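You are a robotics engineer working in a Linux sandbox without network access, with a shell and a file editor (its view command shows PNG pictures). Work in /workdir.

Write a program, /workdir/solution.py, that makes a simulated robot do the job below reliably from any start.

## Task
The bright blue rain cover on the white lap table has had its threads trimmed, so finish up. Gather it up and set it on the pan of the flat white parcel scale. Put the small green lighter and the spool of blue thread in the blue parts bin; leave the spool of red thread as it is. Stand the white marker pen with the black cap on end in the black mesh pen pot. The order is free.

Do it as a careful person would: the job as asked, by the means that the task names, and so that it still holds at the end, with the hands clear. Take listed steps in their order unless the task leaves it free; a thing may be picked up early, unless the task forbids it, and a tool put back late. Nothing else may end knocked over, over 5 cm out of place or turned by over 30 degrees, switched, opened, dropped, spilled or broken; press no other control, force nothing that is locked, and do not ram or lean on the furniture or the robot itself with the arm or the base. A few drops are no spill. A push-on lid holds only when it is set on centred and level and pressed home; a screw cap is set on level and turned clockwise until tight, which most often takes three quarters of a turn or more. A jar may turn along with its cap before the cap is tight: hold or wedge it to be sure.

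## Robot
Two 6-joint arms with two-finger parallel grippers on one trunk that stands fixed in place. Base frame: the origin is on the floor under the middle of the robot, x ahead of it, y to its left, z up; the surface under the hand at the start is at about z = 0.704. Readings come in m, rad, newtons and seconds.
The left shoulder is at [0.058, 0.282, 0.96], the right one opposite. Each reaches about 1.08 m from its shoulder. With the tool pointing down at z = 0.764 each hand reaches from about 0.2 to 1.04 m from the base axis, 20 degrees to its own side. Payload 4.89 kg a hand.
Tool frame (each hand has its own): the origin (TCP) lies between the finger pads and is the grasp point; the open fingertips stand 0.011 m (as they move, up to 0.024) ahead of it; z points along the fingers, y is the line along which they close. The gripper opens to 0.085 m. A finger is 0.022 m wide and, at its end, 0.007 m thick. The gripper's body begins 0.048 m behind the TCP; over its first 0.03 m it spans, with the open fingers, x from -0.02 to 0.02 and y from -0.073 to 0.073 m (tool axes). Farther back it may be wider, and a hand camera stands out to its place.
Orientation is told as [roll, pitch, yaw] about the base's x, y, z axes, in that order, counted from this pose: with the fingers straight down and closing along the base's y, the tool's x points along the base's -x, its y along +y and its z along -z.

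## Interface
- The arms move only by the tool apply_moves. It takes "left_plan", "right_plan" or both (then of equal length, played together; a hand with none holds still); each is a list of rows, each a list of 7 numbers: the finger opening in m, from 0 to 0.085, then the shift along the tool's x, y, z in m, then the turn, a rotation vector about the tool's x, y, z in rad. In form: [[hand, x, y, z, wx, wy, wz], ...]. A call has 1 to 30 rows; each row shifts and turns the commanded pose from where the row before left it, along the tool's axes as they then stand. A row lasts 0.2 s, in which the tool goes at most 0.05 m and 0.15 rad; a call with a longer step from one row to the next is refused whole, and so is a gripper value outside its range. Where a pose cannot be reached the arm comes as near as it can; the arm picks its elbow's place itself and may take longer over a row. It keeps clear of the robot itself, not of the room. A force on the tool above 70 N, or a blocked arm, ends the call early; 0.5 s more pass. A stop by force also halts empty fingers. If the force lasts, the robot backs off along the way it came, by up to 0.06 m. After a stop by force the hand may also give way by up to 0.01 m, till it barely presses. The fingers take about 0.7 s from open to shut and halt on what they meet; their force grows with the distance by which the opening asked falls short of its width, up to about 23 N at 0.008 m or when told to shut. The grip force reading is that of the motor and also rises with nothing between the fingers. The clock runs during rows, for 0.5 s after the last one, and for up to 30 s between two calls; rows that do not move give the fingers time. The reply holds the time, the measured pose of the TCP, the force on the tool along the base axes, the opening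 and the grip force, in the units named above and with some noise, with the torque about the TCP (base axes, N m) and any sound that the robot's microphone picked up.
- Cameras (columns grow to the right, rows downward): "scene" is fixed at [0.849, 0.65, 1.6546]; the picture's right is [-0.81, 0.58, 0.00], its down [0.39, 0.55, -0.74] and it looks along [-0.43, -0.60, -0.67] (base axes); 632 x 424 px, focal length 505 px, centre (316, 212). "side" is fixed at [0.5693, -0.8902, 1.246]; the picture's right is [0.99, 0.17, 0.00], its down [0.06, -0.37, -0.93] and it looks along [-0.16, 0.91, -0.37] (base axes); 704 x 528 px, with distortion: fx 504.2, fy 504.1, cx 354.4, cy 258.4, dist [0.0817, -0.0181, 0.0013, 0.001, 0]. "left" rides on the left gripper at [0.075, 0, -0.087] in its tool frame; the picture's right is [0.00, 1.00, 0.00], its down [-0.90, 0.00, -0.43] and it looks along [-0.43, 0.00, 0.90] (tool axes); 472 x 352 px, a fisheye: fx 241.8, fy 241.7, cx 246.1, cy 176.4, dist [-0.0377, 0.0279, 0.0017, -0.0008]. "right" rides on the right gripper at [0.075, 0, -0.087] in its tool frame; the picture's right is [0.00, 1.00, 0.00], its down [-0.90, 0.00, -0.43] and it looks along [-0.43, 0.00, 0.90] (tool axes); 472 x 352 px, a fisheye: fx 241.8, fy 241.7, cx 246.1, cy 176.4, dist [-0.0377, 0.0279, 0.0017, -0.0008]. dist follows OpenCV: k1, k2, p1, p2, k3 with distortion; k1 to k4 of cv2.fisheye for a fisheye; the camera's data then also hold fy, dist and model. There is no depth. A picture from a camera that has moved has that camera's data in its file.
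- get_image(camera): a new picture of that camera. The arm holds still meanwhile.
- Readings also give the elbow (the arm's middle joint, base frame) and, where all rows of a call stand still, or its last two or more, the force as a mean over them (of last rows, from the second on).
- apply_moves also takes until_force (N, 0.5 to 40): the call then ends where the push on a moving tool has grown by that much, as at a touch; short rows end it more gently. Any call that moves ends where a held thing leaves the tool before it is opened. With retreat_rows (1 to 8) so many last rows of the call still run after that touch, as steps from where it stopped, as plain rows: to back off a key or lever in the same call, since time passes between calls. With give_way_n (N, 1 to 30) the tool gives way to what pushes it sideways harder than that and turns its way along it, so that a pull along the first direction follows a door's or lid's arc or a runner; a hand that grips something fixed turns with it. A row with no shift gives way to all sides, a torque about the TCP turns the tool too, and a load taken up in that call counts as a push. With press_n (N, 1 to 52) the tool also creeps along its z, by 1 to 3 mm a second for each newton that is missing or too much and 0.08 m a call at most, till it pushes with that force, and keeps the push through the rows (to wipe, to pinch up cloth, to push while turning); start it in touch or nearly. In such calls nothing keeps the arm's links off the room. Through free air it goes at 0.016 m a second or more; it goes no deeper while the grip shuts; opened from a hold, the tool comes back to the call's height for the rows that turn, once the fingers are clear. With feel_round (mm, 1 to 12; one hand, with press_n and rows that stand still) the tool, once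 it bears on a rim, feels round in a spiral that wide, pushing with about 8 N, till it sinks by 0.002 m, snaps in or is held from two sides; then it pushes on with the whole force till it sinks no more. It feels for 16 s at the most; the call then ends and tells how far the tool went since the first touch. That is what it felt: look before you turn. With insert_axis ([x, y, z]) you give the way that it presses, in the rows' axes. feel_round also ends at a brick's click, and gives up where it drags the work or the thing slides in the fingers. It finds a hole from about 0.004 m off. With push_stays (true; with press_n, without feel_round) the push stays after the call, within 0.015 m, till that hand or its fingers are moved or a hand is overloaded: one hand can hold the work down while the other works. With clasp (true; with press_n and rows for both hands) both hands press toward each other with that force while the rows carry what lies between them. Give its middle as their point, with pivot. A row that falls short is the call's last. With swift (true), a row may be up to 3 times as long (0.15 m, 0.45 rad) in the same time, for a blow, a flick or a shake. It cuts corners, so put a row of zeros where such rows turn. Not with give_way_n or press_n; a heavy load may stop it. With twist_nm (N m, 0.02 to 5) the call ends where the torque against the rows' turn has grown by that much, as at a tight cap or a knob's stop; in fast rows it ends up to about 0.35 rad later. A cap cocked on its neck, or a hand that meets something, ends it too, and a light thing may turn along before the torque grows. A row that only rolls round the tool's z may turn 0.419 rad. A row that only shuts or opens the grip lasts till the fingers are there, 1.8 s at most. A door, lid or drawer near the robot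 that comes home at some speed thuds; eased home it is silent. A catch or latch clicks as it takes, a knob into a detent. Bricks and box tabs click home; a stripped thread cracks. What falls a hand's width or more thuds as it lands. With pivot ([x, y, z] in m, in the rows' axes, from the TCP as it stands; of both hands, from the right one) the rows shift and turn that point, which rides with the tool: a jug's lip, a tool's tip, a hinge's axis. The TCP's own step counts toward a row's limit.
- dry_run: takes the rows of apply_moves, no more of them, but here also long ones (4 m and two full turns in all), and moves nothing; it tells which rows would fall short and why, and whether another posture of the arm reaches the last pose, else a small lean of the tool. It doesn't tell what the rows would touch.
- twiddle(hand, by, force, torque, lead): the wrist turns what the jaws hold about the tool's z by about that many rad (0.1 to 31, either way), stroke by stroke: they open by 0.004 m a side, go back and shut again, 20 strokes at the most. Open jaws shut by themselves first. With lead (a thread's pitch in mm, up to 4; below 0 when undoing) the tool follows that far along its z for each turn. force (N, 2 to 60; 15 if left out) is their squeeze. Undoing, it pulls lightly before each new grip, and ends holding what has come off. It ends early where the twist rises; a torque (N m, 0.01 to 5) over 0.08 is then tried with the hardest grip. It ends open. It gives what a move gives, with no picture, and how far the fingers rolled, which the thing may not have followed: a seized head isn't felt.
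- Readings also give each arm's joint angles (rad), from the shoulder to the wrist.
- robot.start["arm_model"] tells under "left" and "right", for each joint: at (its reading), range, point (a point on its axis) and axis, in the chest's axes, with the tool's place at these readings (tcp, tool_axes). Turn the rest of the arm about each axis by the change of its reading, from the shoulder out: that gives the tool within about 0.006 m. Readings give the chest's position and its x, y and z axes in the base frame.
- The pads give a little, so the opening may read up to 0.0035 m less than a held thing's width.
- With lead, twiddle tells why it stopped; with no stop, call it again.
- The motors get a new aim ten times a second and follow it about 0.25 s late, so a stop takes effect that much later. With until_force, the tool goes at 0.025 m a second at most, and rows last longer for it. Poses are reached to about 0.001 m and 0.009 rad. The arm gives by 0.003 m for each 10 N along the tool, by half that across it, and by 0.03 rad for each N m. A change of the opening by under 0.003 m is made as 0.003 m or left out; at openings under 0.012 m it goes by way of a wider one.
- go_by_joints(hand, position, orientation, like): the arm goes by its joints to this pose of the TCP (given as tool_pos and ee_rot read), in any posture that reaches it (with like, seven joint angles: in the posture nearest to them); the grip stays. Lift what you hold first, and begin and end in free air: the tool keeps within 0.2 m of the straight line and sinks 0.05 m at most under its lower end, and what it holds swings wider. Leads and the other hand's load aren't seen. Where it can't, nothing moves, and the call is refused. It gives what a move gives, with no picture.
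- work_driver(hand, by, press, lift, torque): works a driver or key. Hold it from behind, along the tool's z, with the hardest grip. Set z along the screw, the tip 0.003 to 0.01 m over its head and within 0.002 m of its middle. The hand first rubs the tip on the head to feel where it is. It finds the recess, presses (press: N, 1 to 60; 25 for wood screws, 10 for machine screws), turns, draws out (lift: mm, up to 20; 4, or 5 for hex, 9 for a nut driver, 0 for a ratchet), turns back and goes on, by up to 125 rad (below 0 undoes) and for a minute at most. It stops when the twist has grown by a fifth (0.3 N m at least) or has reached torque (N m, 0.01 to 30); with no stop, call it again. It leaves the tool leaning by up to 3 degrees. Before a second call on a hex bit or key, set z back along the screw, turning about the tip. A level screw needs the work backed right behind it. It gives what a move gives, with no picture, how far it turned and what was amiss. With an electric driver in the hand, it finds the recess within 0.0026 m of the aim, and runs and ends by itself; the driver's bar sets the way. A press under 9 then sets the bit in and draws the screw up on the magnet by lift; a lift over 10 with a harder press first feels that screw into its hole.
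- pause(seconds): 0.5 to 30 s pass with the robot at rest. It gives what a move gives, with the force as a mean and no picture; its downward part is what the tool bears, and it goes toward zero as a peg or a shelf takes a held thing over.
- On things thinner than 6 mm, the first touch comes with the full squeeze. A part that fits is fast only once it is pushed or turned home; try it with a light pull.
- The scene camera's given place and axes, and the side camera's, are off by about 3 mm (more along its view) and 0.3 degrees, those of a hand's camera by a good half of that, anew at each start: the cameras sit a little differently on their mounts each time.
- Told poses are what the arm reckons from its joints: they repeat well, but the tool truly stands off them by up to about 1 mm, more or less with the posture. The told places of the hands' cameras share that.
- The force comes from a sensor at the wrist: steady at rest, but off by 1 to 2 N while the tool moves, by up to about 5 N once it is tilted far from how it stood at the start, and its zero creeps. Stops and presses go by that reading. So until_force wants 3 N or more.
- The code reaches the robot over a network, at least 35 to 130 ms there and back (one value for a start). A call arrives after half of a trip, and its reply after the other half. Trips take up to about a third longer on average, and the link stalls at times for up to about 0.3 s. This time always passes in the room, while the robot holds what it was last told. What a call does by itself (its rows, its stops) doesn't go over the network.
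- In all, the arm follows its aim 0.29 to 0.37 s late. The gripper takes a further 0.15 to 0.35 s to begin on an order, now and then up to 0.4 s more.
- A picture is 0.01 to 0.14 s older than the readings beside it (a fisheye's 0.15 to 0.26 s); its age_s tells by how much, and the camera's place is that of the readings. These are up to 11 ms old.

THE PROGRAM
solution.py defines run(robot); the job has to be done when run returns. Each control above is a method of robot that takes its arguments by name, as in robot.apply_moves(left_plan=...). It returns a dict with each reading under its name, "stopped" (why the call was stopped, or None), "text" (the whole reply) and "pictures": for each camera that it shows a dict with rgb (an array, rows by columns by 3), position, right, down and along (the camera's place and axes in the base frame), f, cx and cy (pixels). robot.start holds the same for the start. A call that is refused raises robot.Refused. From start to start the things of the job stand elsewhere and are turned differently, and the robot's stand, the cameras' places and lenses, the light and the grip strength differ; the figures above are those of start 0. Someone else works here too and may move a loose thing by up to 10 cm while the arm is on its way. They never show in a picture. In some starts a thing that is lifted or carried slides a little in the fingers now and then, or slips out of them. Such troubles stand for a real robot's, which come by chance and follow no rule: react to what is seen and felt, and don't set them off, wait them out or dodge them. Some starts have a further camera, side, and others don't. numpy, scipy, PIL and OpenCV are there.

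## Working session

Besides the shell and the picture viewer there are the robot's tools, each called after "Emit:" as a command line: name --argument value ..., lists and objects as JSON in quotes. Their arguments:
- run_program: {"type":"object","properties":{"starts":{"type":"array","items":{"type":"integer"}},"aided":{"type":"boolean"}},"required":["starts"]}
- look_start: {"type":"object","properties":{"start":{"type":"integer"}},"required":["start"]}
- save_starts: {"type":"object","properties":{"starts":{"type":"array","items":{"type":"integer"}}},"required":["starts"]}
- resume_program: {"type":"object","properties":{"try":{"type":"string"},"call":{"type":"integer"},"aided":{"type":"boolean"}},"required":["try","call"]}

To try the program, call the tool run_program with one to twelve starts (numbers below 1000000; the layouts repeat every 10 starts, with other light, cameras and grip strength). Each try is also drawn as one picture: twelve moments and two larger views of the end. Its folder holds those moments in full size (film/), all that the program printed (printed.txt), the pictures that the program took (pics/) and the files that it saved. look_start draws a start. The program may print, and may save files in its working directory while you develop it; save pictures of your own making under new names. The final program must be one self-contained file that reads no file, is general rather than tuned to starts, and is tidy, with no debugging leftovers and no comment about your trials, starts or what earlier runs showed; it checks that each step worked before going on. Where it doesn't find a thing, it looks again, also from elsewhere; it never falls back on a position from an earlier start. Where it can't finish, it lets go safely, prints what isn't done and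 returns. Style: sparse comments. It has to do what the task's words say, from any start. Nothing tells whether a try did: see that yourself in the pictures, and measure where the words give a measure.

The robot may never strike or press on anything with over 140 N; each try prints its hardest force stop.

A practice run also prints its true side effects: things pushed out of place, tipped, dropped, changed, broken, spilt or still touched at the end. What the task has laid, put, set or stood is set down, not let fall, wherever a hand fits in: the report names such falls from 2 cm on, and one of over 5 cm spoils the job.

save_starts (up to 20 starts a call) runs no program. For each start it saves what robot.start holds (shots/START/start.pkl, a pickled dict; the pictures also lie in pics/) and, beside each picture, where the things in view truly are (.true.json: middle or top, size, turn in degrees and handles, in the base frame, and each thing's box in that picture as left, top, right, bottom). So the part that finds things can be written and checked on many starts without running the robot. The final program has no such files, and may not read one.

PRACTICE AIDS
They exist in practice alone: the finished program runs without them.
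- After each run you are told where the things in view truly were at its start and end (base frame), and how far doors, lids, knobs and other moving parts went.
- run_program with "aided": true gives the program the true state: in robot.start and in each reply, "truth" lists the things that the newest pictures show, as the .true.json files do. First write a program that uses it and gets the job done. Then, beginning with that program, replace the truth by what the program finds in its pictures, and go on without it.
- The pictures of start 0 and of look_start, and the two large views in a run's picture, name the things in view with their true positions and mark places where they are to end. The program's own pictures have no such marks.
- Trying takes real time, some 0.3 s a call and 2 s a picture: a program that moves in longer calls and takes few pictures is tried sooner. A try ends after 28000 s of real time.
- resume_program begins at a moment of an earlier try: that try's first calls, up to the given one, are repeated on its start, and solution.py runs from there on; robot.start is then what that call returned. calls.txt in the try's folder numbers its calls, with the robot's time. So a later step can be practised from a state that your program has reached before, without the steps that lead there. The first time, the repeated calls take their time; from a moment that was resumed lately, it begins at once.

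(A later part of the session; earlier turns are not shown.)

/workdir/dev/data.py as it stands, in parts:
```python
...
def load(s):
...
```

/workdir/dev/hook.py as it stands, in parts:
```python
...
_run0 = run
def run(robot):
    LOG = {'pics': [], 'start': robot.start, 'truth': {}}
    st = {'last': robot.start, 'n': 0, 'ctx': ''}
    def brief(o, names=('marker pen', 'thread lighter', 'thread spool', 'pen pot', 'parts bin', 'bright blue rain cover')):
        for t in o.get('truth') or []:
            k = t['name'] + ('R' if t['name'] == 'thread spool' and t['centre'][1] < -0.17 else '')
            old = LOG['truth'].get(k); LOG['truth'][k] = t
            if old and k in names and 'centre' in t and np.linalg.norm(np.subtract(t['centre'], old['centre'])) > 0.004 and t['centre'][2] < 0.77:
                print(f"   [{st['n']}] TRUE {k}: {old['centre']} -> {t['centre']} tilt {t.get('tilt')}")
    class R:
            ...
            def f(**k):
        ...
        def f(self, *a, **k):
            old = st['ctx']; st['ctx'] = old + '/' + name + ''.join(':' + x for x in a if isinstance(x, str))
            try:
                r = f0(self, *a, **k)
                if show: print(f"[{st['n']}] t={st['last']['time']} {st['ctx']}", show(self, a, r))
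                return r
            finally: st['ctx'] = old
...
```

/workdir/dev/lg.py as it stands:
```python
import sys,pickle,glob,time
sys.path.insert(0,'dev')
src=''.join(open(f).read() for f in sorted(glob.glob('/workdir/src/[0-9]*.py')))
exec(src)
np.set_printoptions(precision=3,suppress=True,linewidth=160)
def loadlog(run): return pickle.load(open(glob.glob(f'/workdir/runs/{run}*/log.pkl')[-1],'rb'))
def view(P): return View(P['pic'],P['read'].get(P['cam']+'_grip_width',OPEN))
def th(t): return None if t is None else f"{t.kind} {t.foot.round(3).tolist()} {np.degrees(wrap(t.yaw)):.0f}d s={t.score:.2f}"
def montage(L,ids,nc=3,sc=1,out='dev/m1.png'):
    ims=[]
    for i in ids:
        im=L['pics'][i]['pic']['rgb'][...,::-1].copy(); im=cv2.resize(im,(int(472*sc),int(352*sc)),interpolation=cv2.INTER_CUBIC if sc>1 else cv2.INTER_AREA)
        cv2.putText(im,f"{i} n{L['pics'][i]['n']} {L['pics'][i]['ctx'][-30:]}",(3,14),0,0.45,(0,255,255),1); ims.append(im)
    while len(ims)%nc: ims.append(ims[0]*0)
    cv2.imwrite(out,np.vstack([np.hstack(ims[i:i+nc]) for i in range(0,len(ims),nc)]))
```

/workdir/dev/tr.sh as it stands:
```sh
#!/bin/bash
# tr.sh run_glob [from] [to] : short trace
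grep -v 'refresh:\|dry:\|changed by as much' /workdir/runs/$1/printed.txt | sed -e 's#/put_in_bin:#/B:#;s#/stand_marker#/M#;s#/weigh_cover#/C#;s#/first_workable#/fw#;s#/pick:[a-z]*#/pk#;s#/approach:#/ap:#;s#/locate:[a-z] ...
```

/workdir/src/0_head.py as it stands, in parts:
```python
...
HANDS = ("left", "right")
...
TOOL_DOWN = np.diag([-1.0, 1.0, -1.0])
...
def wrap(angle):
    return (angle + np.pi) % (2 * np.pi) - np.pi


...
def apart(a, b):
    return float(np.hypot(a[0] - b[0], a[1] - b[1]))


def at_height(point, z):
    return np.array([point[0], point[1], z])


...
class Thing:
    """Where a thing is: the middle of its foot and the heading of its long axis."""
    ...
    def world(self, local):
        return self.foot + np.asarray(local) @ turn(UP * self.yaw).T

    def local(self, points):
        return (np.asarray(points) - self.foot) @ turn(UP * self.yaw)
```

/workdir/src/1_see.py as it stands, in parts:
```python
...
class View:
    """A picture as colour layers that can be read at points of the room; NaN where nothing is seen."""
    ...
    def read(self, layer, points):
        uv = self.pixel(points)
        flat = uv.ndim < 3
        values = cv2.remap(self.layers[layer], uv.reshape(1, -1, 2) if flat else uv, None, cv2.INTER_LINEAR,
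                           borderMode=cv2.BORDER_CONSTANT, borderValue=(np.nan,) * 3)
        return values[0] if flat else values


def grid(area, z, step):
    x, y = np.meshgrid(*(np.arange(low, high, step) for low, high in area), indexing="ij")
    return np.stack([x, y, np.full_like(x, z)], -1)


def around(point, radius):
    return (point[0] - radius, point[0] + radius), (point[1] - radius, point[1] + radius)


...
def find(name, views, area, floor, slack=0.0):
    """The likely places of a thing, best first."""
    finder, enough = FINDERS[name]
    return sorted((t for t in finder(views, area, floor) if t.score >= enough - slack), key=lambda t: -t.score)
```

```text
[269] t=441.3 /stand_marker/pick:marker/locate:marker/spot:marker marker [0.384, -0.123, 0.702] -167d s=0.68
[269] t=441.3 /stand_marker/pick:marker/locate:marker/refresh:marker/spot:pot None
[271] t=446.7 /stand_marker/pick:marker/approach:marker/first_workable left p=[0.338, -0.134, 0.724] z=[0.19, 0.05, -0.98] x=[-0.95, -0.23, -0.2] cost=5.4
[274] t=453.2 /stand_marker/pick:marker/approach:marker marker [0.384, -0.124, 0.702] -167d s=0.72
   [276] t=457.8 stop: stopped in row 14 (left hand): the force on the tool changed by as much as  [0.3376, -0.1339, 0.7227] [-0.2, 0.0, 0.7] 0.05
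Retreating: the fingers missed the marker
[284] t=474.4 /stand_marker/locate:pot/spot:pot pot [0.476, -0.154, 0.702] 0d s=0.73
[287] t=476.1 /stand_marker/pick:marker/locate:marker/spot:marker marker [0.384, -0.123, 0.702] -167d s=0.70
[287] t=476.1 /stand_marker/pick:marker/locate:marker/refresh:marker/spot:pot None
[289] t=481.6 /stand_marker/pick:marker/approach:marker/first_workable left p=[0.338, -0.134, 0.724] z=[0.19, 0.05, -0.98] x=[-0.95, -0.23, -0.2] cost=5.4
[292] t=488.1 /stand_marker/pick:marker/approach:marker marker [0.383, -0.124, 0.702] -167d s=0.71
   [294] t=492.8 stop: stopped in row 14 (left hand): the force on the tool changed by as much as  [0.3369, -0.1342, 0.7225] [-0.2, 0.0, 0.9] 0.0503
Retreating: the fingers missed the marker
[302] t=509.5 /stand_marker/locate:pot/spot:pot pot [0.478, -0.154, 0.702] 0d s=0.75
[305] t=511.3 /stand_marker/pick:marker/locate:marker/spot:marker marker [0.385, -0.123, 0.702] -166d s=0.70
[305] t=511.3 /stand_marker/pick:marker/locate:marker/refresh:marker/spot:pot None
[307] t=516.8 /stand_marker/pick:marker/approach:marker/first_workable left p=[0.338, -0.134, 0.724] z=[0.19, 0.05, -0.98] x=[-0.95, -0.23, -0.2] cost=5.4
[310] t=523.5 /stand_marker/pick:marker/approach:marker marker [0.383, -0.124, 0.702] -167d s=0.71
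   [312] t=528.1 stop: stopped in row 14 (left hand): the force on the tool changed by as much as  [0.337, -0.1352, 0.7226] [0.4, 0.0, 1.0] 0.05
Retreating: the fingers missed the marker
Not done: marker in the pen pot

start 118: the program ran to its end; ended at 280 s after 172 calls; force stops 0; side effects: none; picture: runs/010_start118/film.png
truly, at the start (base frame, m): marker pen middle [0.377, -0.217, 0.709], turned 127.0 degrees; pen pot middle [0.27, -0.109, 0.749], turned 45.0 degrees; thread spool middle [0.689, 0.016, 0.721], turned -118.0 degrees; parts bin middle [0.856, 0.279, 0.762], turned -3.0 degrees; thread lighter middle [0.575, 0.192, 0.706], turned -14.0 degrees; bright blue rain cover middle [0.938, -0.326, 0.96], its own corners (two of the hem, then the upper outer ends) [[0.94, -0.204, 0.967], [0.838, -0.298, 0.959], [0.872, -0.476, 0.971], [1.093, -0.32, 0.959]], the middle of its top edge [0.99, -0.4, 0.953], 90% lying open; parcel scale pan top [0.536, -0.013, 0.718], turned -135.0 degrees; bottle cap middle [0.354, -0.436, 0.891], turned 65.0 degrees; lap table middle [0.849, -0.356, 0.931], turned -135.0 degrees
truly, at the end (base frame, m): marker pen middle [0.26, -0.119, 0.769], turned 34.0 degrees; pen pot middle [0.27, -0.109, 0.749], turned 45.0 degrees; thread spool middle [0.855, 0.241, 0.725], turned 179.0 degrees; parts bin middle [0.856, 0.279, 0.763], turned -3.0 degrees; thread lighter middle [0.854, 0.327, 0.71], turned -55.0 degrees; bright blue rain cover middle [0.538, -0.019, 0.747], its own corners (two of the hem, then the upper outer ends) [[0.461, 0.006, 0.73], [0.507, -0.083, 0.724], [0.531, -0.046, 0.718], [0.617, -0.034, 0.72]], the middle of its top edge [0.618, -0.005, 0.778], 32% lying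 open; parcel scale pan top [0.536, -0.013, 0.718], turned -135.0 degrees; scouring sponge middle [0.792, -0.577, 0.963]
truly, parts that move: parcel scale tare button slides from 0 (shut) to 2 (open) mm: -0 at the start, -0 to -0 on the way, -0 at the end; left folding leg turns from 0 (shut) to 96 (open) degrees: -0 at the start, -0 to -0 on the way, 0 at the end; right folding leg turns from 0 (shut) to 96 (open) degrees: -0 at the start, -0 to -0 on the way, -0 at the end
eft hand): the force on the tool changed by as much as w [0.8546, 0.2416, 0.7368] [0.3, -0.7, 1.7] 0.0272
[98] t=141.1 /put_in_bin:spool/let_go [0.8546, 0.2416, 0.7368]
[102] t=146.2 /is_in_bin:spool/spot:bin bin [0.857, 0.28, 0.701] -93d s=0.98
[102] t=146.2 /is_in_bin:spool True
[106] t=155.5 /stand_marker/locate:pot/spot:pot pot [0.27, -0.108, 0.701] 0d s=0.84
[109] t=160.6 /stand_marker/pick:marker/locate:marker/spot:marker marker [0.376, -0.218, 0.701] 126d s=0.81
[111] t=165.7 /stand_marker/pick:marker/approach:marker/first_workable left p=[0.405, -0.256, 0.723] z=[-0.12, 0.16, -0.98] x=[-0.58, 0.79, 0.2] cost=8.4
[114] t=172.8 /stand_marker/pick:marker/approach:marker marker [0.376, -0.218, 0.701] 127d s=0.85
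   [116] t=177.5 stop: stopped in row 14 (left hand): the force on the tool changed by as much as  [0.4045, -0.2562, 0.7221] [0.0, 0.1, 1.0] 0.0497
[119] t=181.9 /stand_marker/pick:marker w=0.0167
[122] t=185.1 /stand_marker/locate:pot/spot:pot pot [0.272, -0.106, 0.701] 0d s=0.81
[123] t=185.1 /stand_marker/first_workable left p=[0.28, -0.101, 0.823] z=[-0.81, -0.47, -0.34] x=[0.3, 0.17, -0.94] cost=3.2
   [126] t=197.5 stop: stopped in row 29 (left hand): the force on the tool changed by as much as  [0.2807, -0.1012, 0.821] [-2.1, -0.3, 2.9] 0.0167
   [128] TRUE marker pen: [0.273, -0.108, 0.772] -> [0.26, -0.119, 0.769] tilt 67
[128] t=199.4 /stand_marker/let_go [0.2807, -0.1012, 0.821]
[137] t=217.1 /marker_stands/spot:pot pot [0.272, -0.11, 0.701] 0d s=0.58
[137] t=217.1 /marker_stands True
[140] t=223.2 /weigh_cover/locate:scale/spot:scale scale [0.525, 0.001, 0.701] -45d s=0.82
[140] t=223.2 /weigh_cover/pinch_cover/find_cover [0.947, -0.324, 0.964] n=1750
[141] t=223.2 /weigh_cover/pinch_cover/first_workable right p=[0.944, -0.321, 0.965] z=[0.15, -0.13, -0.98] x=[-0.75, 0.63, -0.2] cost=3.0
[146] t=230.7 /weigh_cover/pinch_cover/find_cover [0.947, -0.326, 0.964] n=1734
   [148] t=235.8 stop: stopped in row 14 (right hand): the force on the tool changed by as much as [0.9401, -0.3177, 0.9635] [0.9, -0.2, 0.6] 0.0851
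[159] t=252.6 /weigh_cover/spot:scale scale [0.524, -0.002, 0.701] -45d s=0.71
   [162] TRUE bright blue rain cover: [0.535, -0.006, 0.775] -> [0.534, -0.019, 0.746] tilt None
   [164] TRUE bright blue rain cover: [0.534, -0.019, 0.746] -> [0.538, -0.017, 0.745] tilt None
[164] t=263.9 /weigh_cover/let_go [0.537, -0.0112, 0.7684]
DEV cover 0.005390017093568165 0.969258589511754 553
[171] t=274.9 /cover_on_pan True
All done.

start 119: the program ran to its end; ended at 345 s after 208 calls; force stops 0; side effects: none; picture: runs/010_start119/film.png
truly, at the start (base frame, m): marker pen middle [0.344, -0.09, 0.709], turned -134.0 degrees; pen pot middle [0.226, -0.112, 0.749], turned 39.0 degrees; thread spool middle [0.65, 0.146, 0.721], turned 26.0 degrees; parts bin middle [0.798, 0.347, 0.762], turned -139.0 degrees; thread lighter middle [0.652, 0.282, 0.706], turned -76.0 degrees; bright blue rain cover middle [0.938, -0.255, 0.96], its own corners (two of the hem, then the upper outer ends) [[0.94, -0.134, 0.967], [0.838, -0.227, 0.959], [0.872, -0.405, 0.971], [1.093, -0.249, 0.959]], the middle of its top edge [0.99, -0.33, 0.953], 90% lying open; parcel scale pan top [0.536, 0.058, 0.718], turned -135.0 degrees; bottle cap middle [0.354, -0.365, 0.891], turned 65.0 degrees; lap table middle [0.849, -0.285, 0.931], turned -135.0 degrees
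truly, at the end (base frame, m): marker pen middle [0.229, -0.105, 0.771], turned 132.0 degrees; pen pot middle [0.226, -0.112, 0.749], turned 39.0 degrees; thread spool middle [0.824, 0.32, 0.725], turned 23.0 degrees; parts bin middle [0.798, 0.347, 0.763], turned -139.0 degrees; thread lighter middle [0.748, 0.365, 0.71], turned -5.0 degrees; bright blue rain cover middle [0.541, 0.047, 0.749], its own corners (two of the hem, then the upper outer ends) [[0.465, 0.07, 0.726], [0.534, -0.019, 0.743], [0.52, -0.017, 0.719], [0.604, 0.047, 0.718]], the middle of its top edge [0.615, 0.059, 0.779], 30% lying open; parcel scale pan top [0.536, 0.058, 0.718], turned -135.0 degrees; scouring sponge middle [0.792, -0.507, 0.963]
truly, parts that move: parcel scale tare button slides from 0 (shut) to 2 (open) mm: -0 at the start, -0 to -0 on the way, -0 at the end; left folding leg turns from 0 (shut) to 96 (open) degrees: -0 at the start, -0 to -0 on the way, -0 at the end; right folding leg turns from 0 (shut) to 96 (open) degrees: -0 at the start, -0 to -0 on the way, -0 at the end
208.4 stop: stopped in row 14 (left hand): the force on the tool changed by as much as  [0.4183, -0.0317, 0.7241] [2.0, 0.1, 0.1] 0.0497
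Retreating: the fingers missed the marker
[145] t=227.2 /stand_marker/locate:pot/spot:pot pot [0.23, -0.114, 0.701] 0d s=0.73
[145] t=227.2 /stand_marker/locate:pot/refresh:pot/spot:red spool spool [0.238, -0.262, 0.701] 0d s=0.88
[148] t=233.0 /stand_marker/pick:marker/locate:marker/spot:marker marker [0.366, -0.009, 0.701] -142d s=0.85
[150] t=238.5 /stand_marker/pick:marker/approach:marker/first_workable left p=[0.406, 0.022, 0.724] z=[-0.38, -0.3, -0.88] x=[0.69, 0.54, -0.48] cost=4.4
[153] t=244.9 /stand_marker/pick:marker/approach:marker marker [0.371, -0.01, 0.701] -141d s=0.81
   [155] t=249.4 stop: stopped in row 14 (left hand): the force on the tool changed by as much as  [0.4113, 0.0225, 0.7238] [1.4, -0.6, 0.2] 0.0504
   [157] TRUE marker pen: [0.365, -0.007, 0.709] -> [0.368, -0.011, 0.709] tilt 1
[158] t=253.7 /stand_marker/pick:marker w=0.0169
[161] t=257.9 /stand_marker/locate:pot/spot:pot pot [0.23, -0.106, 0.701] 0d s=0.80
[162] t=257.9 /stand_marker/first_workable left p=[0.243, -0.119, 0.826] z=[-0.62, 0.62, -0.48] x=[-0.34, 0.34, 0.88] cost=0.4
   [165] t=267.7 stop: stopped in row 29 (left hand): the force on the tool changed by as much as  [0.2425, -0.1176, 0.8267] [-0.4, 1.3, 3.0] 0.0169
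[167] t=269.3 /stand_marker/let_go [0.2425, -0.1176, 0.8268]
[175] t=284.8 /marker_stands/spot:pot pot [0.228, -0.112, 0.701] 0d s=0.56
[175] t=284.8 /marker_stands True
[178] t=290.7 /weigh_cover/locate:scale/spot:scale scale [0.522, 0.069, 0.701] -45d s=0.84
[178] t=290.7 /weigh_cover/pinch_cover/find_cover [0.946, -0.255, 0.963] n=1747
[179] t=290.7 /weigh_cover/pinch_cover/first_workable right p=[0.942, -0.251, 0.965] z=[0.23, -0.19, -0.96] x=[-0.73, 0.61, -0.3] cost=3.4
[182] t=295.3 /weigh_cover/pinch_cover/find_cover [0.947, -0.255, 0.963] n=1823
   [184] t=300.0 stop: stopped in row 13 (right hand): the force on the tool changed by as much as [0.9355, -0.2455, 0.9645] [-0.7, 0.4, 2.3] 0.0853
[195] t=318.8 /weigh_cover/spot:scale scale [0.525, 0.079, 0.701] -45d s=0.66
   [198] TRUE bright blue rain cover: [0.532, 0.058, 0.775] -> [0.534, 0.047, 0.745] tilt None
   [200] TRUE bright blue rain cover: [0.534, 0.047, 0.745] -> [0.542, 0.048, 0.746] tilt None
[200] t=329.4 /weigh_cover/let_go [0.5348, 0.0558, 0.7693]
DEV cover 0.02168163729075912 0.9800362976406534 551
[207] t=340.1 /cover_on_pan True
All done.
```

```bash
cd /workdir; for s in 110 111 112 113 114 115 116 117 118 119; do echo "== $s"; grep -h 'Retreat\|Could not\|left the\|slipp\|False\|dry:' runs/010_start$s/printed.txt | cut -c1-150 | uniq -c | head -8; grep -h 'TRUE' runs/010_start$s/printed.txt | grep -v cover | cut -c1-110 | head -12; done
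```

```text
== 110
   [68] TRUE thread lighter: [0.292, 0.304, 0.875] -> [0.292, 0.304, 0.732] tilt 24
   [69] TRUE thread lighter: [0.292, 0.304, 0.732] -> [0.292, 0.303, 0.725] tilt 24
   [71] TRUE thread lighter: [0.292, 0.303, 0.725] -> [0.291, 0.301, 0.71] tilt 0
   [99] TRUE thread spool: [0.334, 0.381, 0.879] -> [0.334, 0.381, 0.735] tilt 1
   [100] TRUE thread spool: [0.334, 0.381, 0.735] -> [0.334, 0.381, 0.726] tilt 1
== 111
      1 Retreating: the fingers missed the lighter
   [59] TRUE thread lighter: [0.303, 0.174, 0.706] -> [0.347, 0.158, 0.706] tilt 0
   [60] TRUE thread lighter: [0.347, 0.158, 0.706] -> [0.388, 0.142, 0.706] tilt 0
   [88] TRUE thread lighter: [0.315, 0.346, 0.877] -> [0.314, 0.347, 0.733] tilt 17
   [89] TRUE thread lighter: [0.314, 0.347, 0.733] -> [0.314, 0.347, 0.722] tilt 17
   [91] TRUE thread lighter: [0.314, 0.347, 0.722] -> [0.314, 0.347, 0.71] tilt 0
   [120] TRUE thread spool: [0.301, 0.428, 0.881] -> [0.3, 0.428, 0.737] tilt 17
   [121] TRUE thread spool: [0.3, 0.428, 0.737] -> [0.301, 0.428, 0.728] tilt 17
   [123] TRUE thread spool: [0.301, 0.428, 0.728] -> [0.29, 0.434, 0.725] tilt 0
== 112
      1    [69] t=114.7 stop: stopped in row 14 (right hand): the held thing left the tool; the commanded [0.2706, 0.3525, 0.8284] [-0.3, -1.0, -0.5] 0.0
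      1 Retreating: the lighter slipped out
      1    [99] t=166.8 stop: stopped in row 7 (right hand): the held thing left the tool; the commanded  [0.2676, 0.3619, 0.8433] [-0.2, -0.5, -1.5] 0.0
      1 Retreating: the right hand did not arrive: stopped in row 7 (right hand): the held thing left the tool; the commanded pose is now the measured one
      1    [120] dry: right hand would fall short: row 4, 5, 6, 7, 8, 9, 10 (row 4: the arm would meet the other arm; short by 0.004 m and 0.087 rad; another 
      1    [121] dry: right hand would fall short: row 2, 3, 4, 5, 6, 7, 8, 9, 10 (row 2: the arm would meet the other arm; short by 0.003 m and 0.07 rad; ano
   [69] TRUE thread lighter: [0.256, 0.356, 0.872] -> [0.263, 0.368, 0.71] tilt 0
   [99] TRUE thread lighter: [0.264, 0.37, 0.8] -> [0.259, 0.372, 0.71] tilt 0
   [133] TRUE thread lighter: [0.319, 0.302, 0.888] -> [0.319, 0.303, 0.746] tilt 32
   [134] TRUE thread lighter: [0.319, 0.303, 0.746] -> [0.319, 0.303, 0.731] tilt 32
   [136] TRUE thread lighter: [0.319, 0.303, 0.731] -> [0.319, 0.304, 0.71] tilt 0
   [164] TRUE thread spool: [0.264, 0.357, 0.88] -> [0.261, 0.358, 0.738] tilt 26
   [165] TRUE thread spool: [0.261, 0.358, 0.738] -> [0.261, 0.358, 0.729] tilt 26
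   [167] TRUE thread spool: [0.261, 0.358, 0.729] -> [0.253, 0.361, 0.726] tilt 1
== 113
   [68] TRUE thread lighter: [0.288, 0.357, 0.872] -> [0.288, 0.357, 0.727] tilt 17
   [69] TRUE thread lighter: [0.288, 0.357, 0.727] -> [0.288, 0.358, 0.721] tilt 17
   [71] TRUE thread lighter: [0.288, 0.358, 0.721] -> [0.287, 0.356, 0.71] tilt 0
   [99] TRUE thread spool: [0.368, 0.408, 0.877] -> [0.368, 0.407, 0.734] tilt 0
   [100] TRUE thread spool: [0.368, 0.407, 0.734] -> [0.368, 0.407, 0.726] tilt 0
   [137] TRUE marker pen: [0.315, -0.482, 0.772] -> [0.318, -0.499, 0.769] tilt 68
== 114
   [67] TRUE thread lighter: [0.847, 0.309, 0.875] -> [0.848, 0.309, 0.731] tilt 17
   [68] TRUE thread lighter: [0.848, 0.309, 0.731] -> [0.848, 0.309, 0.721] tilt 16
   [70] TRUE thread lighter: [0.848, 0.31, 0.721] -> [0.847, 0.309, 0.71] tilt 0
   [95] TRUE thread spool: [0.87, 0.362, 0.882] -> [0.87, 0.36, 0.74] tilt 8
   [96] TRUE thread spool: [0.87, 0.36, 0.74] -> [0.87, 0.36, 0.727] tilt 8
== 115
   [67] TRUE thread lighter: [0.819, 0.447, 0.875] -> [0.822, 0.447, 0.734] tilt 17
   [68] TRUE thread lighter: [0.822, 0.447, 0.734] -> [0.823, 0.447, 0.722] tilt 17
   [70] TRUE thread lighter: [0.823, 0.447, 0.722] -> [0.823, 0.446, 0.71] tilt 0
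   [95] TRUE thread spool: [0.813, 0.359, 0.877] -> [0.813, 0.359, 0.733] tilt 17
   [96] TRUE thread spool: [0.813, 0.359, 0.733] -> [0.813, 0.359, 0.728] tilt 17
   [98] TRUE thread spool: [0.813, 0.359, 0.728] -> [0.817, 0.349, 0.725] tilt 0
== 116
      1    [94] dry: right hand would fall short: row 14, 15 (row 14: the arm would meet the other arm; short by 0.02 m and 0.0 rad; no clear posture reaches 
      1    [95] dry: right hand would fall short: row 14, 15 (row 14: the arm would meet the other arm; short by 0.02 m and 0.0 rad; no clear posture reaches 
      1    [96] dry: right hand would fall short: row 14, 15 (row 14: the arm would meet the other arm; short by 0.02 m and 0.0 rad; no clear posture reaches 
      1    [97] dry: right hand would fall short: row 14, 15 (row 14: the arm would meet the other arm; short by 0.02 m and 0.0 rad; no clear posture reaches 
   [68] TRUE thread lighter: [0.363, 0.356, 0.864] -> [0.363, 0.356, 0.723] tilt 0
   [69] TRUE thread lighter: [0.363, 0.356, 0.723] -> [0.364, 0.357, 0.71] tilt 0
   [103] TRUE thread spool: [0.314, 0.396, 0.879] -> [0.314, 0.396, 0.735] tilt 1
   [104] TRUE thread spool: [0.314, 0.396, 0.735] -> [0.314, 0.396, 0.726] tilt 1
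== 117
      1    [121] t=183.1 stop: stopped in row 15 (left hand): the held thing left the tool; the commanded  [0.4583, -0.0814, 0.8939] [0.0, 0.4, -0.9] 0.0
      1 Retreating: the left hand did not arrive: stopped in row 15 (left hand): the held thing left the tool; the commanded pose is now the measured one
      2 Retreating: the fingers missed the marker
      1 [200] t=322.6 /marker_stands False
      3 Retreating: the fingers missed the marker
      1 [263] t=437.6 /marker_stands False
      3 Retreating: the fingers missed the marker
   [67] TRUE thread lighter: [0.932, 0.446, 0.878] -> [0.931, 0.448, 0.734] tilt 17
   [68] TRUE thread lighter: [0.931, 0.448, 0.734] -> [0.931, 0.448, 0.722] tilt 17
   [70] TRUE thread lighter: [0.931, 0.448, 0.722] -> [0.931, 0.447, 0.71] tilt 0
   [95] TRUE thread spool: [0.927, 0.361, 0.88] -> [0.927, 0.361, 0.734] tilt 0
   [96] TRUE thread spool: [0.927, 0.361, 0.734] -> [0.927, 0.361, 0.726] tilt 0
   [121] TRUE marker pen: [0.277, -0.141, 0.799] -> [0.423, -0.115, 0.708] tilt 36
== 118
   [67] TRUE thread lighter: [0.856, 0.325, 0.881] -> [0.856, 0.325, 0.737] tilt 26
   [68] TRUE thread lighter: [0.856, 0.325, 0.737] -> [0.855, 0.325, 0.725] tilt 25
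   [70] TRUE thread lighter: [0.855, 0.325, 0.725] -> [0.854, 0.327, 0.71] tilt 0
   [95] TRUE thread spool: [0.855, 0.241, 0.88] -> [0.855, 0.241, 0.739] tilt 1
   [96] TRUE thread spool: [0.855, 0.241, 0.739] -> [0.855, 0.241, 0.726] tilt 0
   [128] TRUE marker pen: [0.273, -0.108, 0.772] -> [0.26, -0.119, 0.769] tilt 67
== 119
      1    [122] t=171.8 stop: stopped in row 1 (left hand): the held thing left the tool; the commanded p [0.3856, -0.0545, 0.8188] [1.7, 0.0, -1.4] 0.0
      1 Retreating: the left hand did not arrive: stopped in row 1 (left hand): the held thing left the tool; the commanded pose is now the measured one
      1 Retreating: the fingers missed the marker
   [60] TRUE thread lighter: [0.652, 0.282, 0.706] -> [0.656, 0.283, 0.706] tilt 0
   [67] TRUE thread lighter: [0.748, 0.366, 0.873] -> [0.748, 0.365, 0.73] tilt 16
   [68] TRUE thread lighter: [0.748, 0.365, 0.73] -> [0.748, 0.365, 0.721] tilt 16
   [70] TRUE thread lighter: [0.748, 0.365, 0.721] -> [0.748, 0.365, 0.71] tilt 0
   [95] TRUE thread spool: [0.824, 0.32, 0.878] -> [0.824, 0.32, 0.734] tilt 0
   [96] TRUE thread spool: [0.824, 0.32, 0.734] -> [0.824, 0.32, 0.725] tilt 0
   [120] TRUE marker pen: [0.346, -0.093, 0.709] -> [0.353, -0.086, 0.761] tilt 41
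   [121] TRUE marker pen: [0.353, -0.086, 0.761] -> [0.361, -0.079, 0.747] tilt 38
   [122] TRUE marker pen: [0.361, -0.079, 0.747] -> [0.375, -0.067, 0.709] tilt 0
   [136] TRUE marker pen: [0.375, -0.067, 0.709] -> [0.368, -0.019, 0.709] tilt 12
   [137] TRUE marker pen: [0.368, -0.019, 0.709] -> [0.365, -0.007, 0.709] tilt 0
   [157] TRUE marker pen: [0.365, -0.007, 0.709] -> [0.368, -0.011, 0.709] tilt 1
```

```bash
cd /workdir && python3 - <<'EOF'
exec(open('/workdir/dev/lg.py').read())
L=loadlog('010_start117')
ids=[i for i,P in enumerate(L['pics']) if P['ctx'].endswith(('locate:marker','approach:marker'))]
print(ids,[L['pics'][i]['n'] for i in ids])
montage(L,ids[:6])
EOF
```

```text
[43, 44, 46, 47, 49, 50, 65, 66, 68, 69, 71, 72, 77, 78, 80, 81, 83, 84] [109, 114, 129, 134, 147, 152, 206, 211, 224, 229, 242, 247, 269, 274, 287, 292, 305, 310]
```

View /workdir/dev/m1.png

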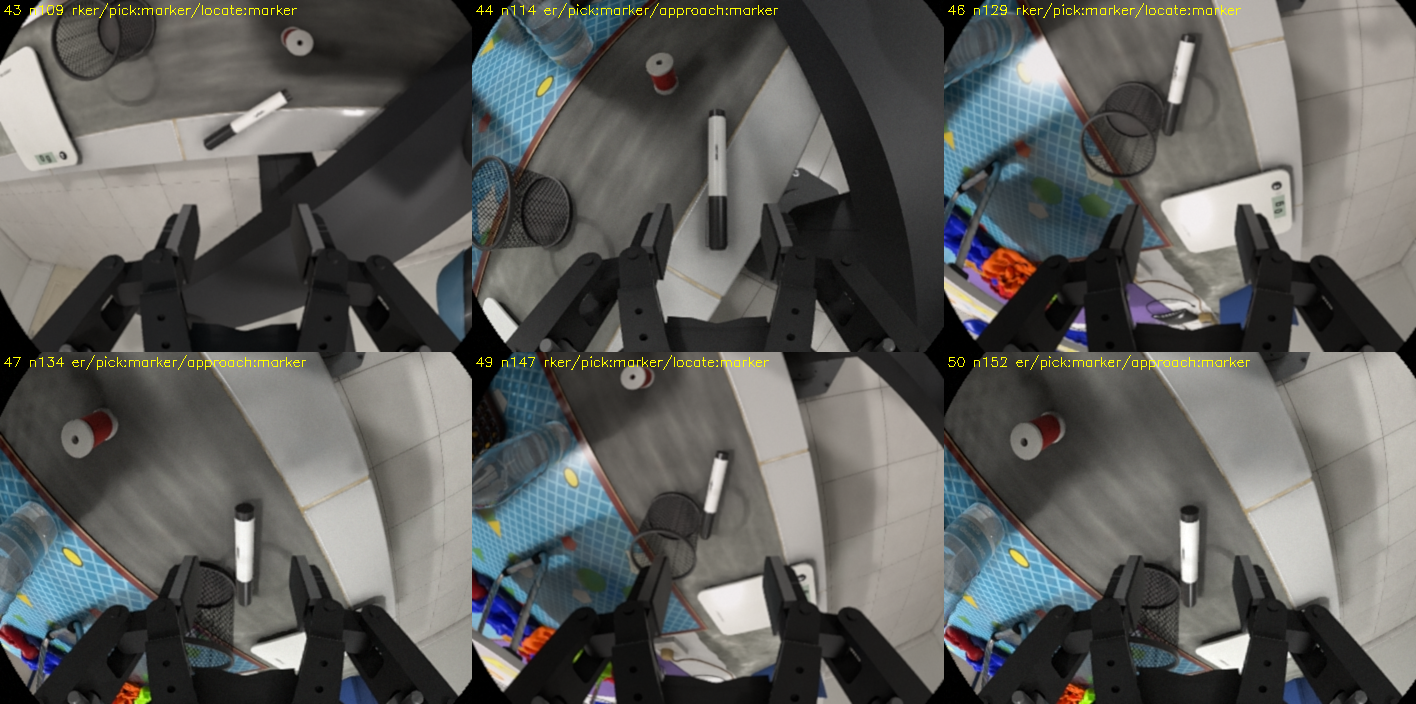

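```bash
cd /workdir && grep -n 'marker' runs/010_start119/printed.txt | grep -v refresh | cut -c1-190 | sed -n 2,16p; python3 - <<'EOF'
exec(open('/workdir/dev/lg.py').read())
L=loadlog('010_start119')
print([t for t in L['pics'][44]['truth'] if t['name']=='marker pen'])
ids=[i for i,P in enumerate(L['pics']) if 'stand_marker' in P['ctx']]
print(ids,[L['pics'][i]['n'] for i in ids])
montage(L,ids[1:7])
EOF
```

```text
40:[107] t=147.7 /stand_marker/locate:pot/spot:pot pot [0.232, -0.114, 0.701] 0d s=0.74
42:[110] t=151.3 /stand_marker/pick:marker/locate:marker/spot:marker marker [0.346, -0.095, 0.701] -135d s=0.87
44:[112] t=156.5 /stand_marker/pick:marker/approach:marker/first_workable left p=[0.382, -0.058, 0.724] z=[-0.34, -0.34, -0.88] x=[0.62, 0.62, -0.48] cost=4.5
45:[115] t=162.5 /stand_marker/pick:marker/approach:marker marker [0.35, -0.091, 0.701] -135d s=0.85
47:   [120] TRUE marker pen: [0.346, -0.093, 0.709] -> [0.353, -0.086, 0.761] tilt 41
48:[120] t=171.3 /stand_marker/pick:marker w=0.0169
49:   [121] TRUE marker pen: [0.353, -0.086, 0.761] -> [0.361, -0.079, 0.747] tilt 38
50:   [122] TRUE marker pen: [0.361, -0.079, 0.747] -> [0.375, -0.067, 0.709] tilt 0
53:[127] t=186.4 /stand_marker/locate:pot/spot:pot pot [0.232, -0.114, 0.701] 0d s=0.73
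55:[130] t=192.2 /stand_marker/pick:marker/locate:marker/spot:marker marker [0.375, -0.069, 0.701] -136d s=0.84
56:[132] t=197.7 /stand_marker/pick:marker/approach:marker/first_workable left p=[0.412, -0.033, 0.724] z=[-0.35, -0.33, -0.88] x=[0.63, 0.61, -0.48] cost=4.4
57:[135] t=203.9 /stand_marker/pick:marker/approach:marker marker [0.381, -0.068, 0.701] -136d s=0.85
58:   [136] TRUE marker pen: [0.375, -0.067, 0.709] -> [0.368, -0.019, 0.709] tilt 12
59:   [137] TRUE marker pen: [0.368, -0.019, 0.709] -> [0.365, -0.007, 0.709] tilt 0
61:Retreating: the fingers missed the marker
[{'name': 'marker pen', 'centre': [0.344, -0.09, 0.709], 'size': [0.135, 0.02, 0.018], 'yaw': -134.0, 'tilt': 0, 'foot_top_z': [0.7, 0.718]}]
[42, 43, 44, 45, 46, 47, 48, 49, 50, 51, 52] [107, 110, 115, 127, 130, 135, 145, 148, 153, 161, 166]
```

View /workdir/dev/m1.png

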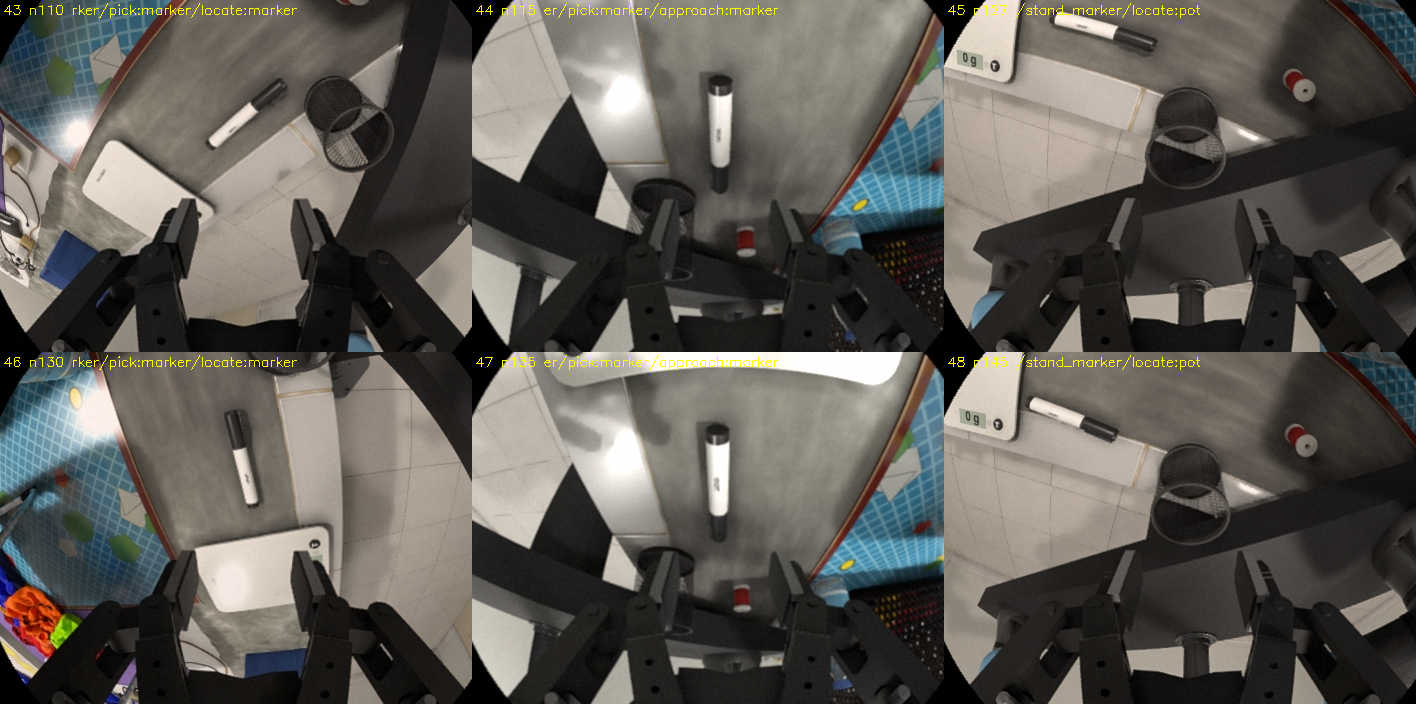

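```bash
cd /workdir && sed -n 66,72p runs/010_start112/calls.txt | cut -c1-120; cat > solution.py <<'EOF'
def run(robot):
    robot.apply_moves(right_plan=[[0.03, 0, 0, -0.03, 0, 0, 0]] * 4)
EOF
python3 - <<'EOF'
s=open('/workdir/dev/hook.py').read()
s=s.replace("def run(robot):\n    LOG","import builtins as _bi\n_tf = open('trace.txt', 'w')\ndef print(*a):\n    _bi.print(*a, file=_tf, flush=True)\n    if str(a[0]).startswith(('Retreat', 'Could', 'All', 'Not')): _bi.print(str(a[0])[:90])\ndef run(robot):\n    LOG")
open('/workdir/dev/hook.py','w').write(s)
s=open('/workdir/dev/tr.sh').read().replace('printed.txt','trace.txt'); open('/workdir/dev/tr.sh','w').write(s)
EOF
for d in runs/008* runs/010*; do cp $d/printed.txt $d/trace.txt; done
```

```text
66 108.5 s apply_moves
67 111.3 s apply_moves
68 111.4 s get_image
69 114.7 s apply_moves
70 116.1 s apply_moves
71 116.3 s dry_run
72 119.5 s apply_moves
```

Emit:
resume_program --try "010_start112" --call 69 --aided true

```text
start 112: the program ran to its end; ended at 116 s after 1 calls; force stops 0; side effects: none; picture: runs/011_start112/film.png
truly, at the start (base frame, m): marker pen middle [0.291, -0.248, 0.709], turned 121.0 degrees; pen pot middle [0.278, -0.386, 0.749], turned -44.0 degrees; thread spool middle [0.333, 0.101, 0.721], turned -167.0 degrees; parts bin middle [0.295, 0.328, 0.763], turned 53.0 degrees; thread lighter middle [0.256, 0.138, 0.706], turned -21.0 degrees; bright blue rain cover middle [0.844, -0.017, 0.96], its own corners (two of the hem, then the upper outer ends) [[0.759, 0.07, 0.967], [0.753, -0.068, 0.959], [0.904, -0.17, 0.971], [0.949, 0.097, 0.959]], the middle of its top edge [0.933, -0.033, 0.953], 90% lying open; parcel scale pan top [0.338, -0.08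, 0.718], turned -90.0 degrees; bottle cap middle [0.508, -0.508, 0.891], turned 110.0 degrees; parcel scale tare button middle [0.234, -0.135, 0.719], slid to -0.0 (shut 0.0, open 0.002); parcel scale middle [0.32, -0.08, 0.709], turned -90.0 degrees; mains cord middle [0.541, 0.256, 0.708]; water bottle middle [0.508, -0.508, 0.799], turned 110.0 degrees; thread spool middle [0.35, -0.52, 0.721], turned -90.0 degrees; USB connector middle [0.548, 0.372, 0.703], turned 91.0 degrees; USB charger middle [0.536, 0.496, 0.748], turned -95.0 degrees; white extension plug middle [0.54, 0.538, 0.73], turned -95.0 degrees
truly, at the end (base frame, m): marker pen middle [0.291, -0.248, 0.709], turned 121.0 degrees; pen pot middle [0.278, -0.386, 0.749], turned -44.0 degrees; thread spool middle [0.333, 0.101, 0.721], turned -167.0 degrees; parts bin middle [0.295, 0.328, 0.763], turned 53.0 degrees; thread lighter middle [0.263, 0.368, 0.71], turned 66.0 degrees; bright blue rain cover middle [0.844, -0.017, 0.96], its own corners (two of the hem, then the upper outer ends) [[0.759, 0.07, 0.967], [0.753, -0.068, 0.959], [0.904, -0.17, 0.971], [0.949, 0.097, 0.959]], the middle of its top edge [0.933, -0.033, 0.953], 90% lying open; parcel scale pan top [0.338, -0.08, 0.718], turned -90.0 degrees; mains cord middle [0.541, 0.256, 0.708]; USB charger middle [0.536, 0.496, 0.748], turned -95.0 degrees; USB connector middle [0.548, 0.372, 0.703], turned 91.0 degrees; white extension plug middle [0.54, 0.538, 0.73], turned -95.0 degrees; USB charger middle [0.544, 0.581, 0.748], turned -95.0 degrees; long power strip middle [0.544, 0.574, 0.718], turned -95.0 degrees; packed parcel middle [0.642, 0.458, 0.717]; phone charger middle [0.548, 0.624, 0.748], turned -95.0 degrees; black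 USB cable middle [0.638, 0.513, 0.72]
truly, parts that move: parcel scale tare button slides from 0 (shut) to 2 (open) mm: -0 at the start, -0 to -0 on the way, -0 at the end
```

```bash
cd /workdir && python3 - <<'EOF'
exec(open('/workdir/dev/lg.py').read())
A=[]
for run in sorted(glob.glob('runs/010_*')):
    L=loadlog(run[5:])
    for i,P in enumerate(L['pics']):
        h=P['cam']
        if 'stand_marker' in P['ctx'] and h in HANDS and 0.01<P['read'][h+'_grip_width']<0.025:
            t=[t for t in P['truth'] if t['name']=='marker pen']
            ax=Rotation.from_euler("xyz",P['read'][h+'_ee_rot']).as_matrix()@TOOL_DOWN; p=np.array(P['read'][h+'_tool_pos'])
            print(run[-3:],i,P['ctx'][-10:],t and ((np.array(t[0]['centre'])-p)@ax).round(3), t and t[0]['tilt'], ax[2].round(2))
            if run[-3:] in('110','111','114','119','118','115'): A.append(P)
montage({'pics':A},range(len(A)),4,0.8)
EOF
```

```text
110 45 locate:pot [ 0.043 -0.     0.027] 13 [ 0. -0. -1.]
110 46 ker/let_go [ 0.043 -0.     0.027] 81 [-0.94  0.   -0.35]
111 48 locate:pot [-0.038 -0.002  0.043] 35 [ 0.1   0.   -0.99]
111 49 ker/let_go [-0.038 -0.001  0.043] 89 [ 0.87  0.   -0.49]
112 56 locate:pot [0.031 0.    0.048] 32 [ 0.09  0.   -1.  ]
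112 57 ker/let_go [ 0.029 -0.001  0.049] 91 [-0.8 -0.  -0.6]
113 46 locate:pot [ 0.043 -0.001  0.027] 25 [-0.2   0.   -0.98]
113 47 ker/let_go [ 0.043 -0.001  0.026] 83 [-0.94 -0.   -0.35]
114 45 locate:pot [0.032 0.002 0.047] 38 [-0.01  0.   -1.  ]
114 46 ker/let_go [0.032 0.002 0.047] 90 [-0.8  0.  -0.6]
115 45 locate:pot [ 0.03  -0.001  0.046] 37 [-0.  0. -1.]
115 46 ker/let_go [ 0.03  -0.     0.044] 90 [-0.8  -0.   -0.61]
116 45 locate:pot [ 0.042 -0.001  0.035] 20 [-0.  0. -1.]
116 46 ker/let_go [ 0.041 -0.001  0.035] 90 [-0.94  0.   -0.34]
118 45 locate:pot [0.042 0.001 0.027] 12 [-0. -0. -1.]
118 46 ker/let_go [0.043 0.002 0.026] 82 [-0.94  0.01 -0.35]
119 51 locate:pot [-0.039 -0.001  0.043] 29 [ 0. -0. -1.]
119 52 ker/let_go [-0.039 -0.001  0.042] 90 [ 0.88 -0.   -0.48]
```

View /workdir/dev/m1.png

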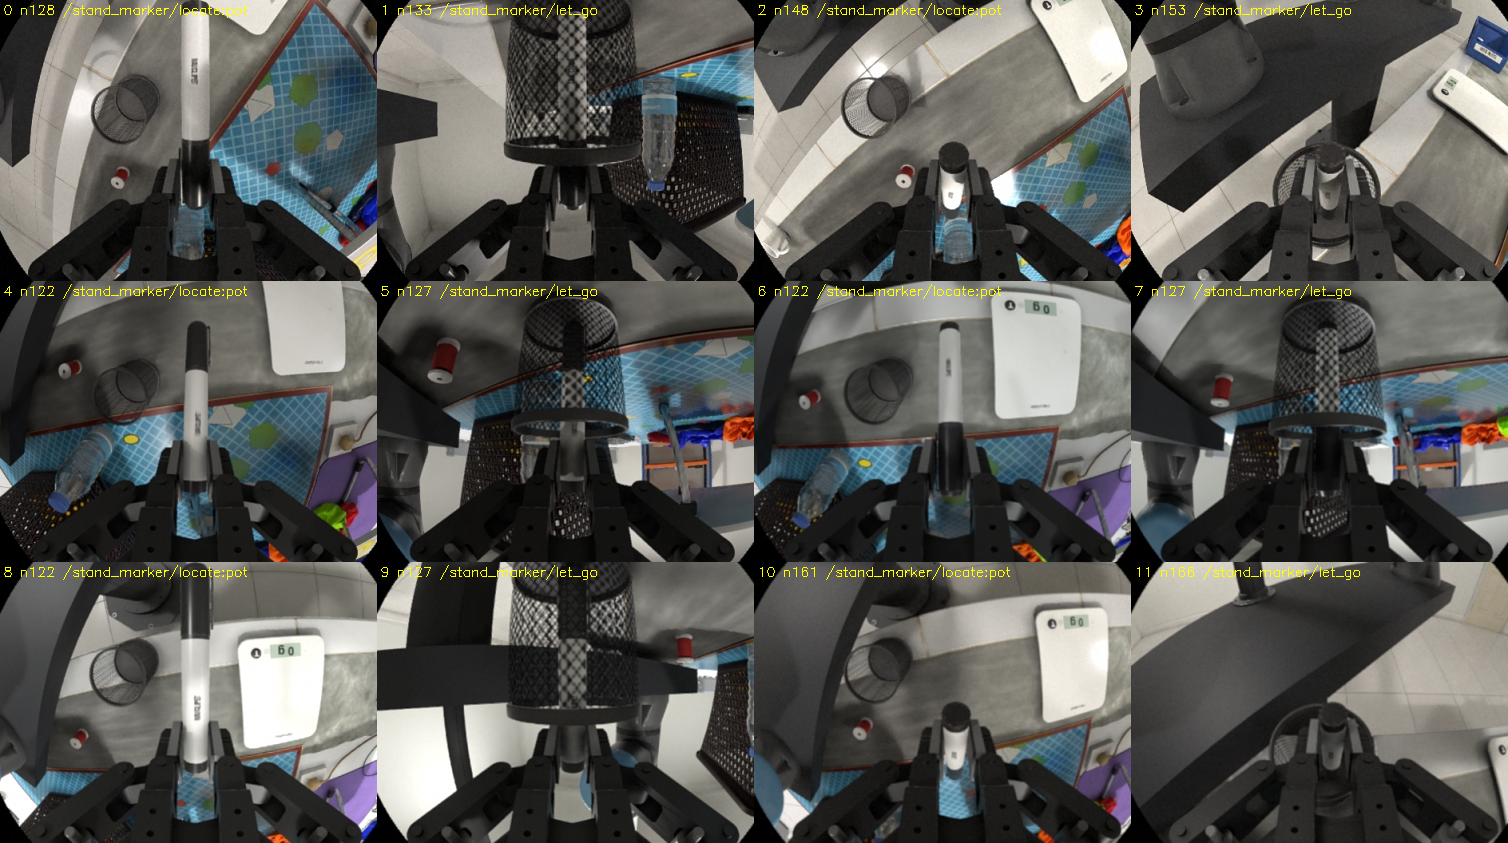

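```bash
cd /workdir && cat > dev/mkset.py <<'EOF'
exec(open('/workdir/dev/lg.py').read())
S=[]
for run in sorted(glob.glob('runs/0*/log.pkl')):
    L=pickle.load(open(run,'rb'))
    for i,P in enumerate(L['pics']):
        if P['cam'] in HANDS and P['truth']:
            t=[t for t in P['truth'] if t['name']=='marker pen']
            if t and t[0]['centre'][2]<0.715 and t[0]['tilt']<3:
                V=view(P); t=t[0]; pen=Thing('marker',at_height(t['centre'],0.7),np.radians(t['yaw']))
                if np.isfinite(V.read('light',pen.world([(x,y,0.009) for x in(-.08,0,.08) for y in(-.02,.02)]))).all() and np.linalg.norm(V.eye-pen.foot)<0.46 and V.eye[2]<1.2:
                    S.append(dict(run=run[5:17],i=i,pic=P['pic'],w=P['read'][P['cam']+'_grip_width'],pen=(pen.foot,pen.yaw),ctx=P['ctx']))
print(len(S)); pickle.dump(S,open('/tmp/penset.pkl','wb'))
EOF
python3 dev/mkset.py; cat > dev/t12.py <<'EOF'
exec(open('/workdir/dev/lg.py').read())
S=pickle.load(open('/tmp/penset.pkl','rb')); bad=0; ims=[]; M=[]
for k,s in enumerate(S):
    V=[View(s['pic'],s['w'])]; T=Thing('marker',*s['pen'])
    F=find('marker',V,around(T.foot,0.19),0.7,9); f=F[0]
    good=[g.score for g in F if apart(g.foot,T.foot)<0.012 and abs(wrap(g.yaw-T.yaw))<0.2]; other=[g.score for g in F if apart(g.foot,T.foot)>=0.02 or abs(wrap(g.yaw-T.yaw))>=0.3]
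    a,b=max(good,default=0),max(other,default=0); M.append((a,b,*T.local(f.foot)[:2]))
    if a-b<0.12 or a<0.64:
        print(k,s['run'],s['i'],s['ctx'][-15:],f'{a:.2f} {b:.2f}',T.local(V[0].eye).round(2))
        im=V[0].read('colour',T.world(grid([(-0.12,0.09),(-0.03,0.03)],0.009,0.001))).transpose(1,0,2); im=np.nan_to_num(np.exp(im)-12).clip(0,255).astype(np.uint8)[...,::-1].copy()
        cv2.putText(im,str(k),(0,12),0,0.4,(0,255,255)); ims.append(im)
M=np.array(M); print(len(S),'wrong',(M[:,0]<M[:,1]).sum(),'true',np.percentile(M[:,0],[0,5,50]),'other',np.percentile(M[:,1],[50,95,100])); ok=M[:,0]>M[:,1]; print('err',np.percentile(M[ok,2:]*1000,[0,5,50,95,100],axis=0).T)
if ims:
    ims=ims[:30]
    while len(ims)%3: ims.append(ims[0]*0)
    cv2.imwrite('dev/m1.png',cv2.resize(np.vstack([np.hstack(ims[i:i+3]) for i in range(0,len(ims),3)]),None,fx=1.6,fy=1.6))
EOF
time python3 dev/t12.py
```

```text
72
4 006_start30/ 42 /marker_stands 0.67 0.74 [ 0.23 -0.01  0.33]
47 010_start113 43 r/locate:marker 0.49 0.45 [-0.13 -0.05  0.3 ]
63 010_start119 42 rker/locate:pot 0.83 0.72 [0.04 0.07 0.29]
69 010_start119 48 rker/locate:pot 0.80 0.72 [0.09 0.14 0.29]
72 wrong 1 true [0.488 0.724 0.808] other [0.447 0.691 0.741]
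err [[-4.423 -2.895 -1.046  1.697  3.846]
 [-1.146 -0.56   1.571  4.931  5.763]]
real	0m30.660s
user	0m30.665s
sys	0m0.188s
```

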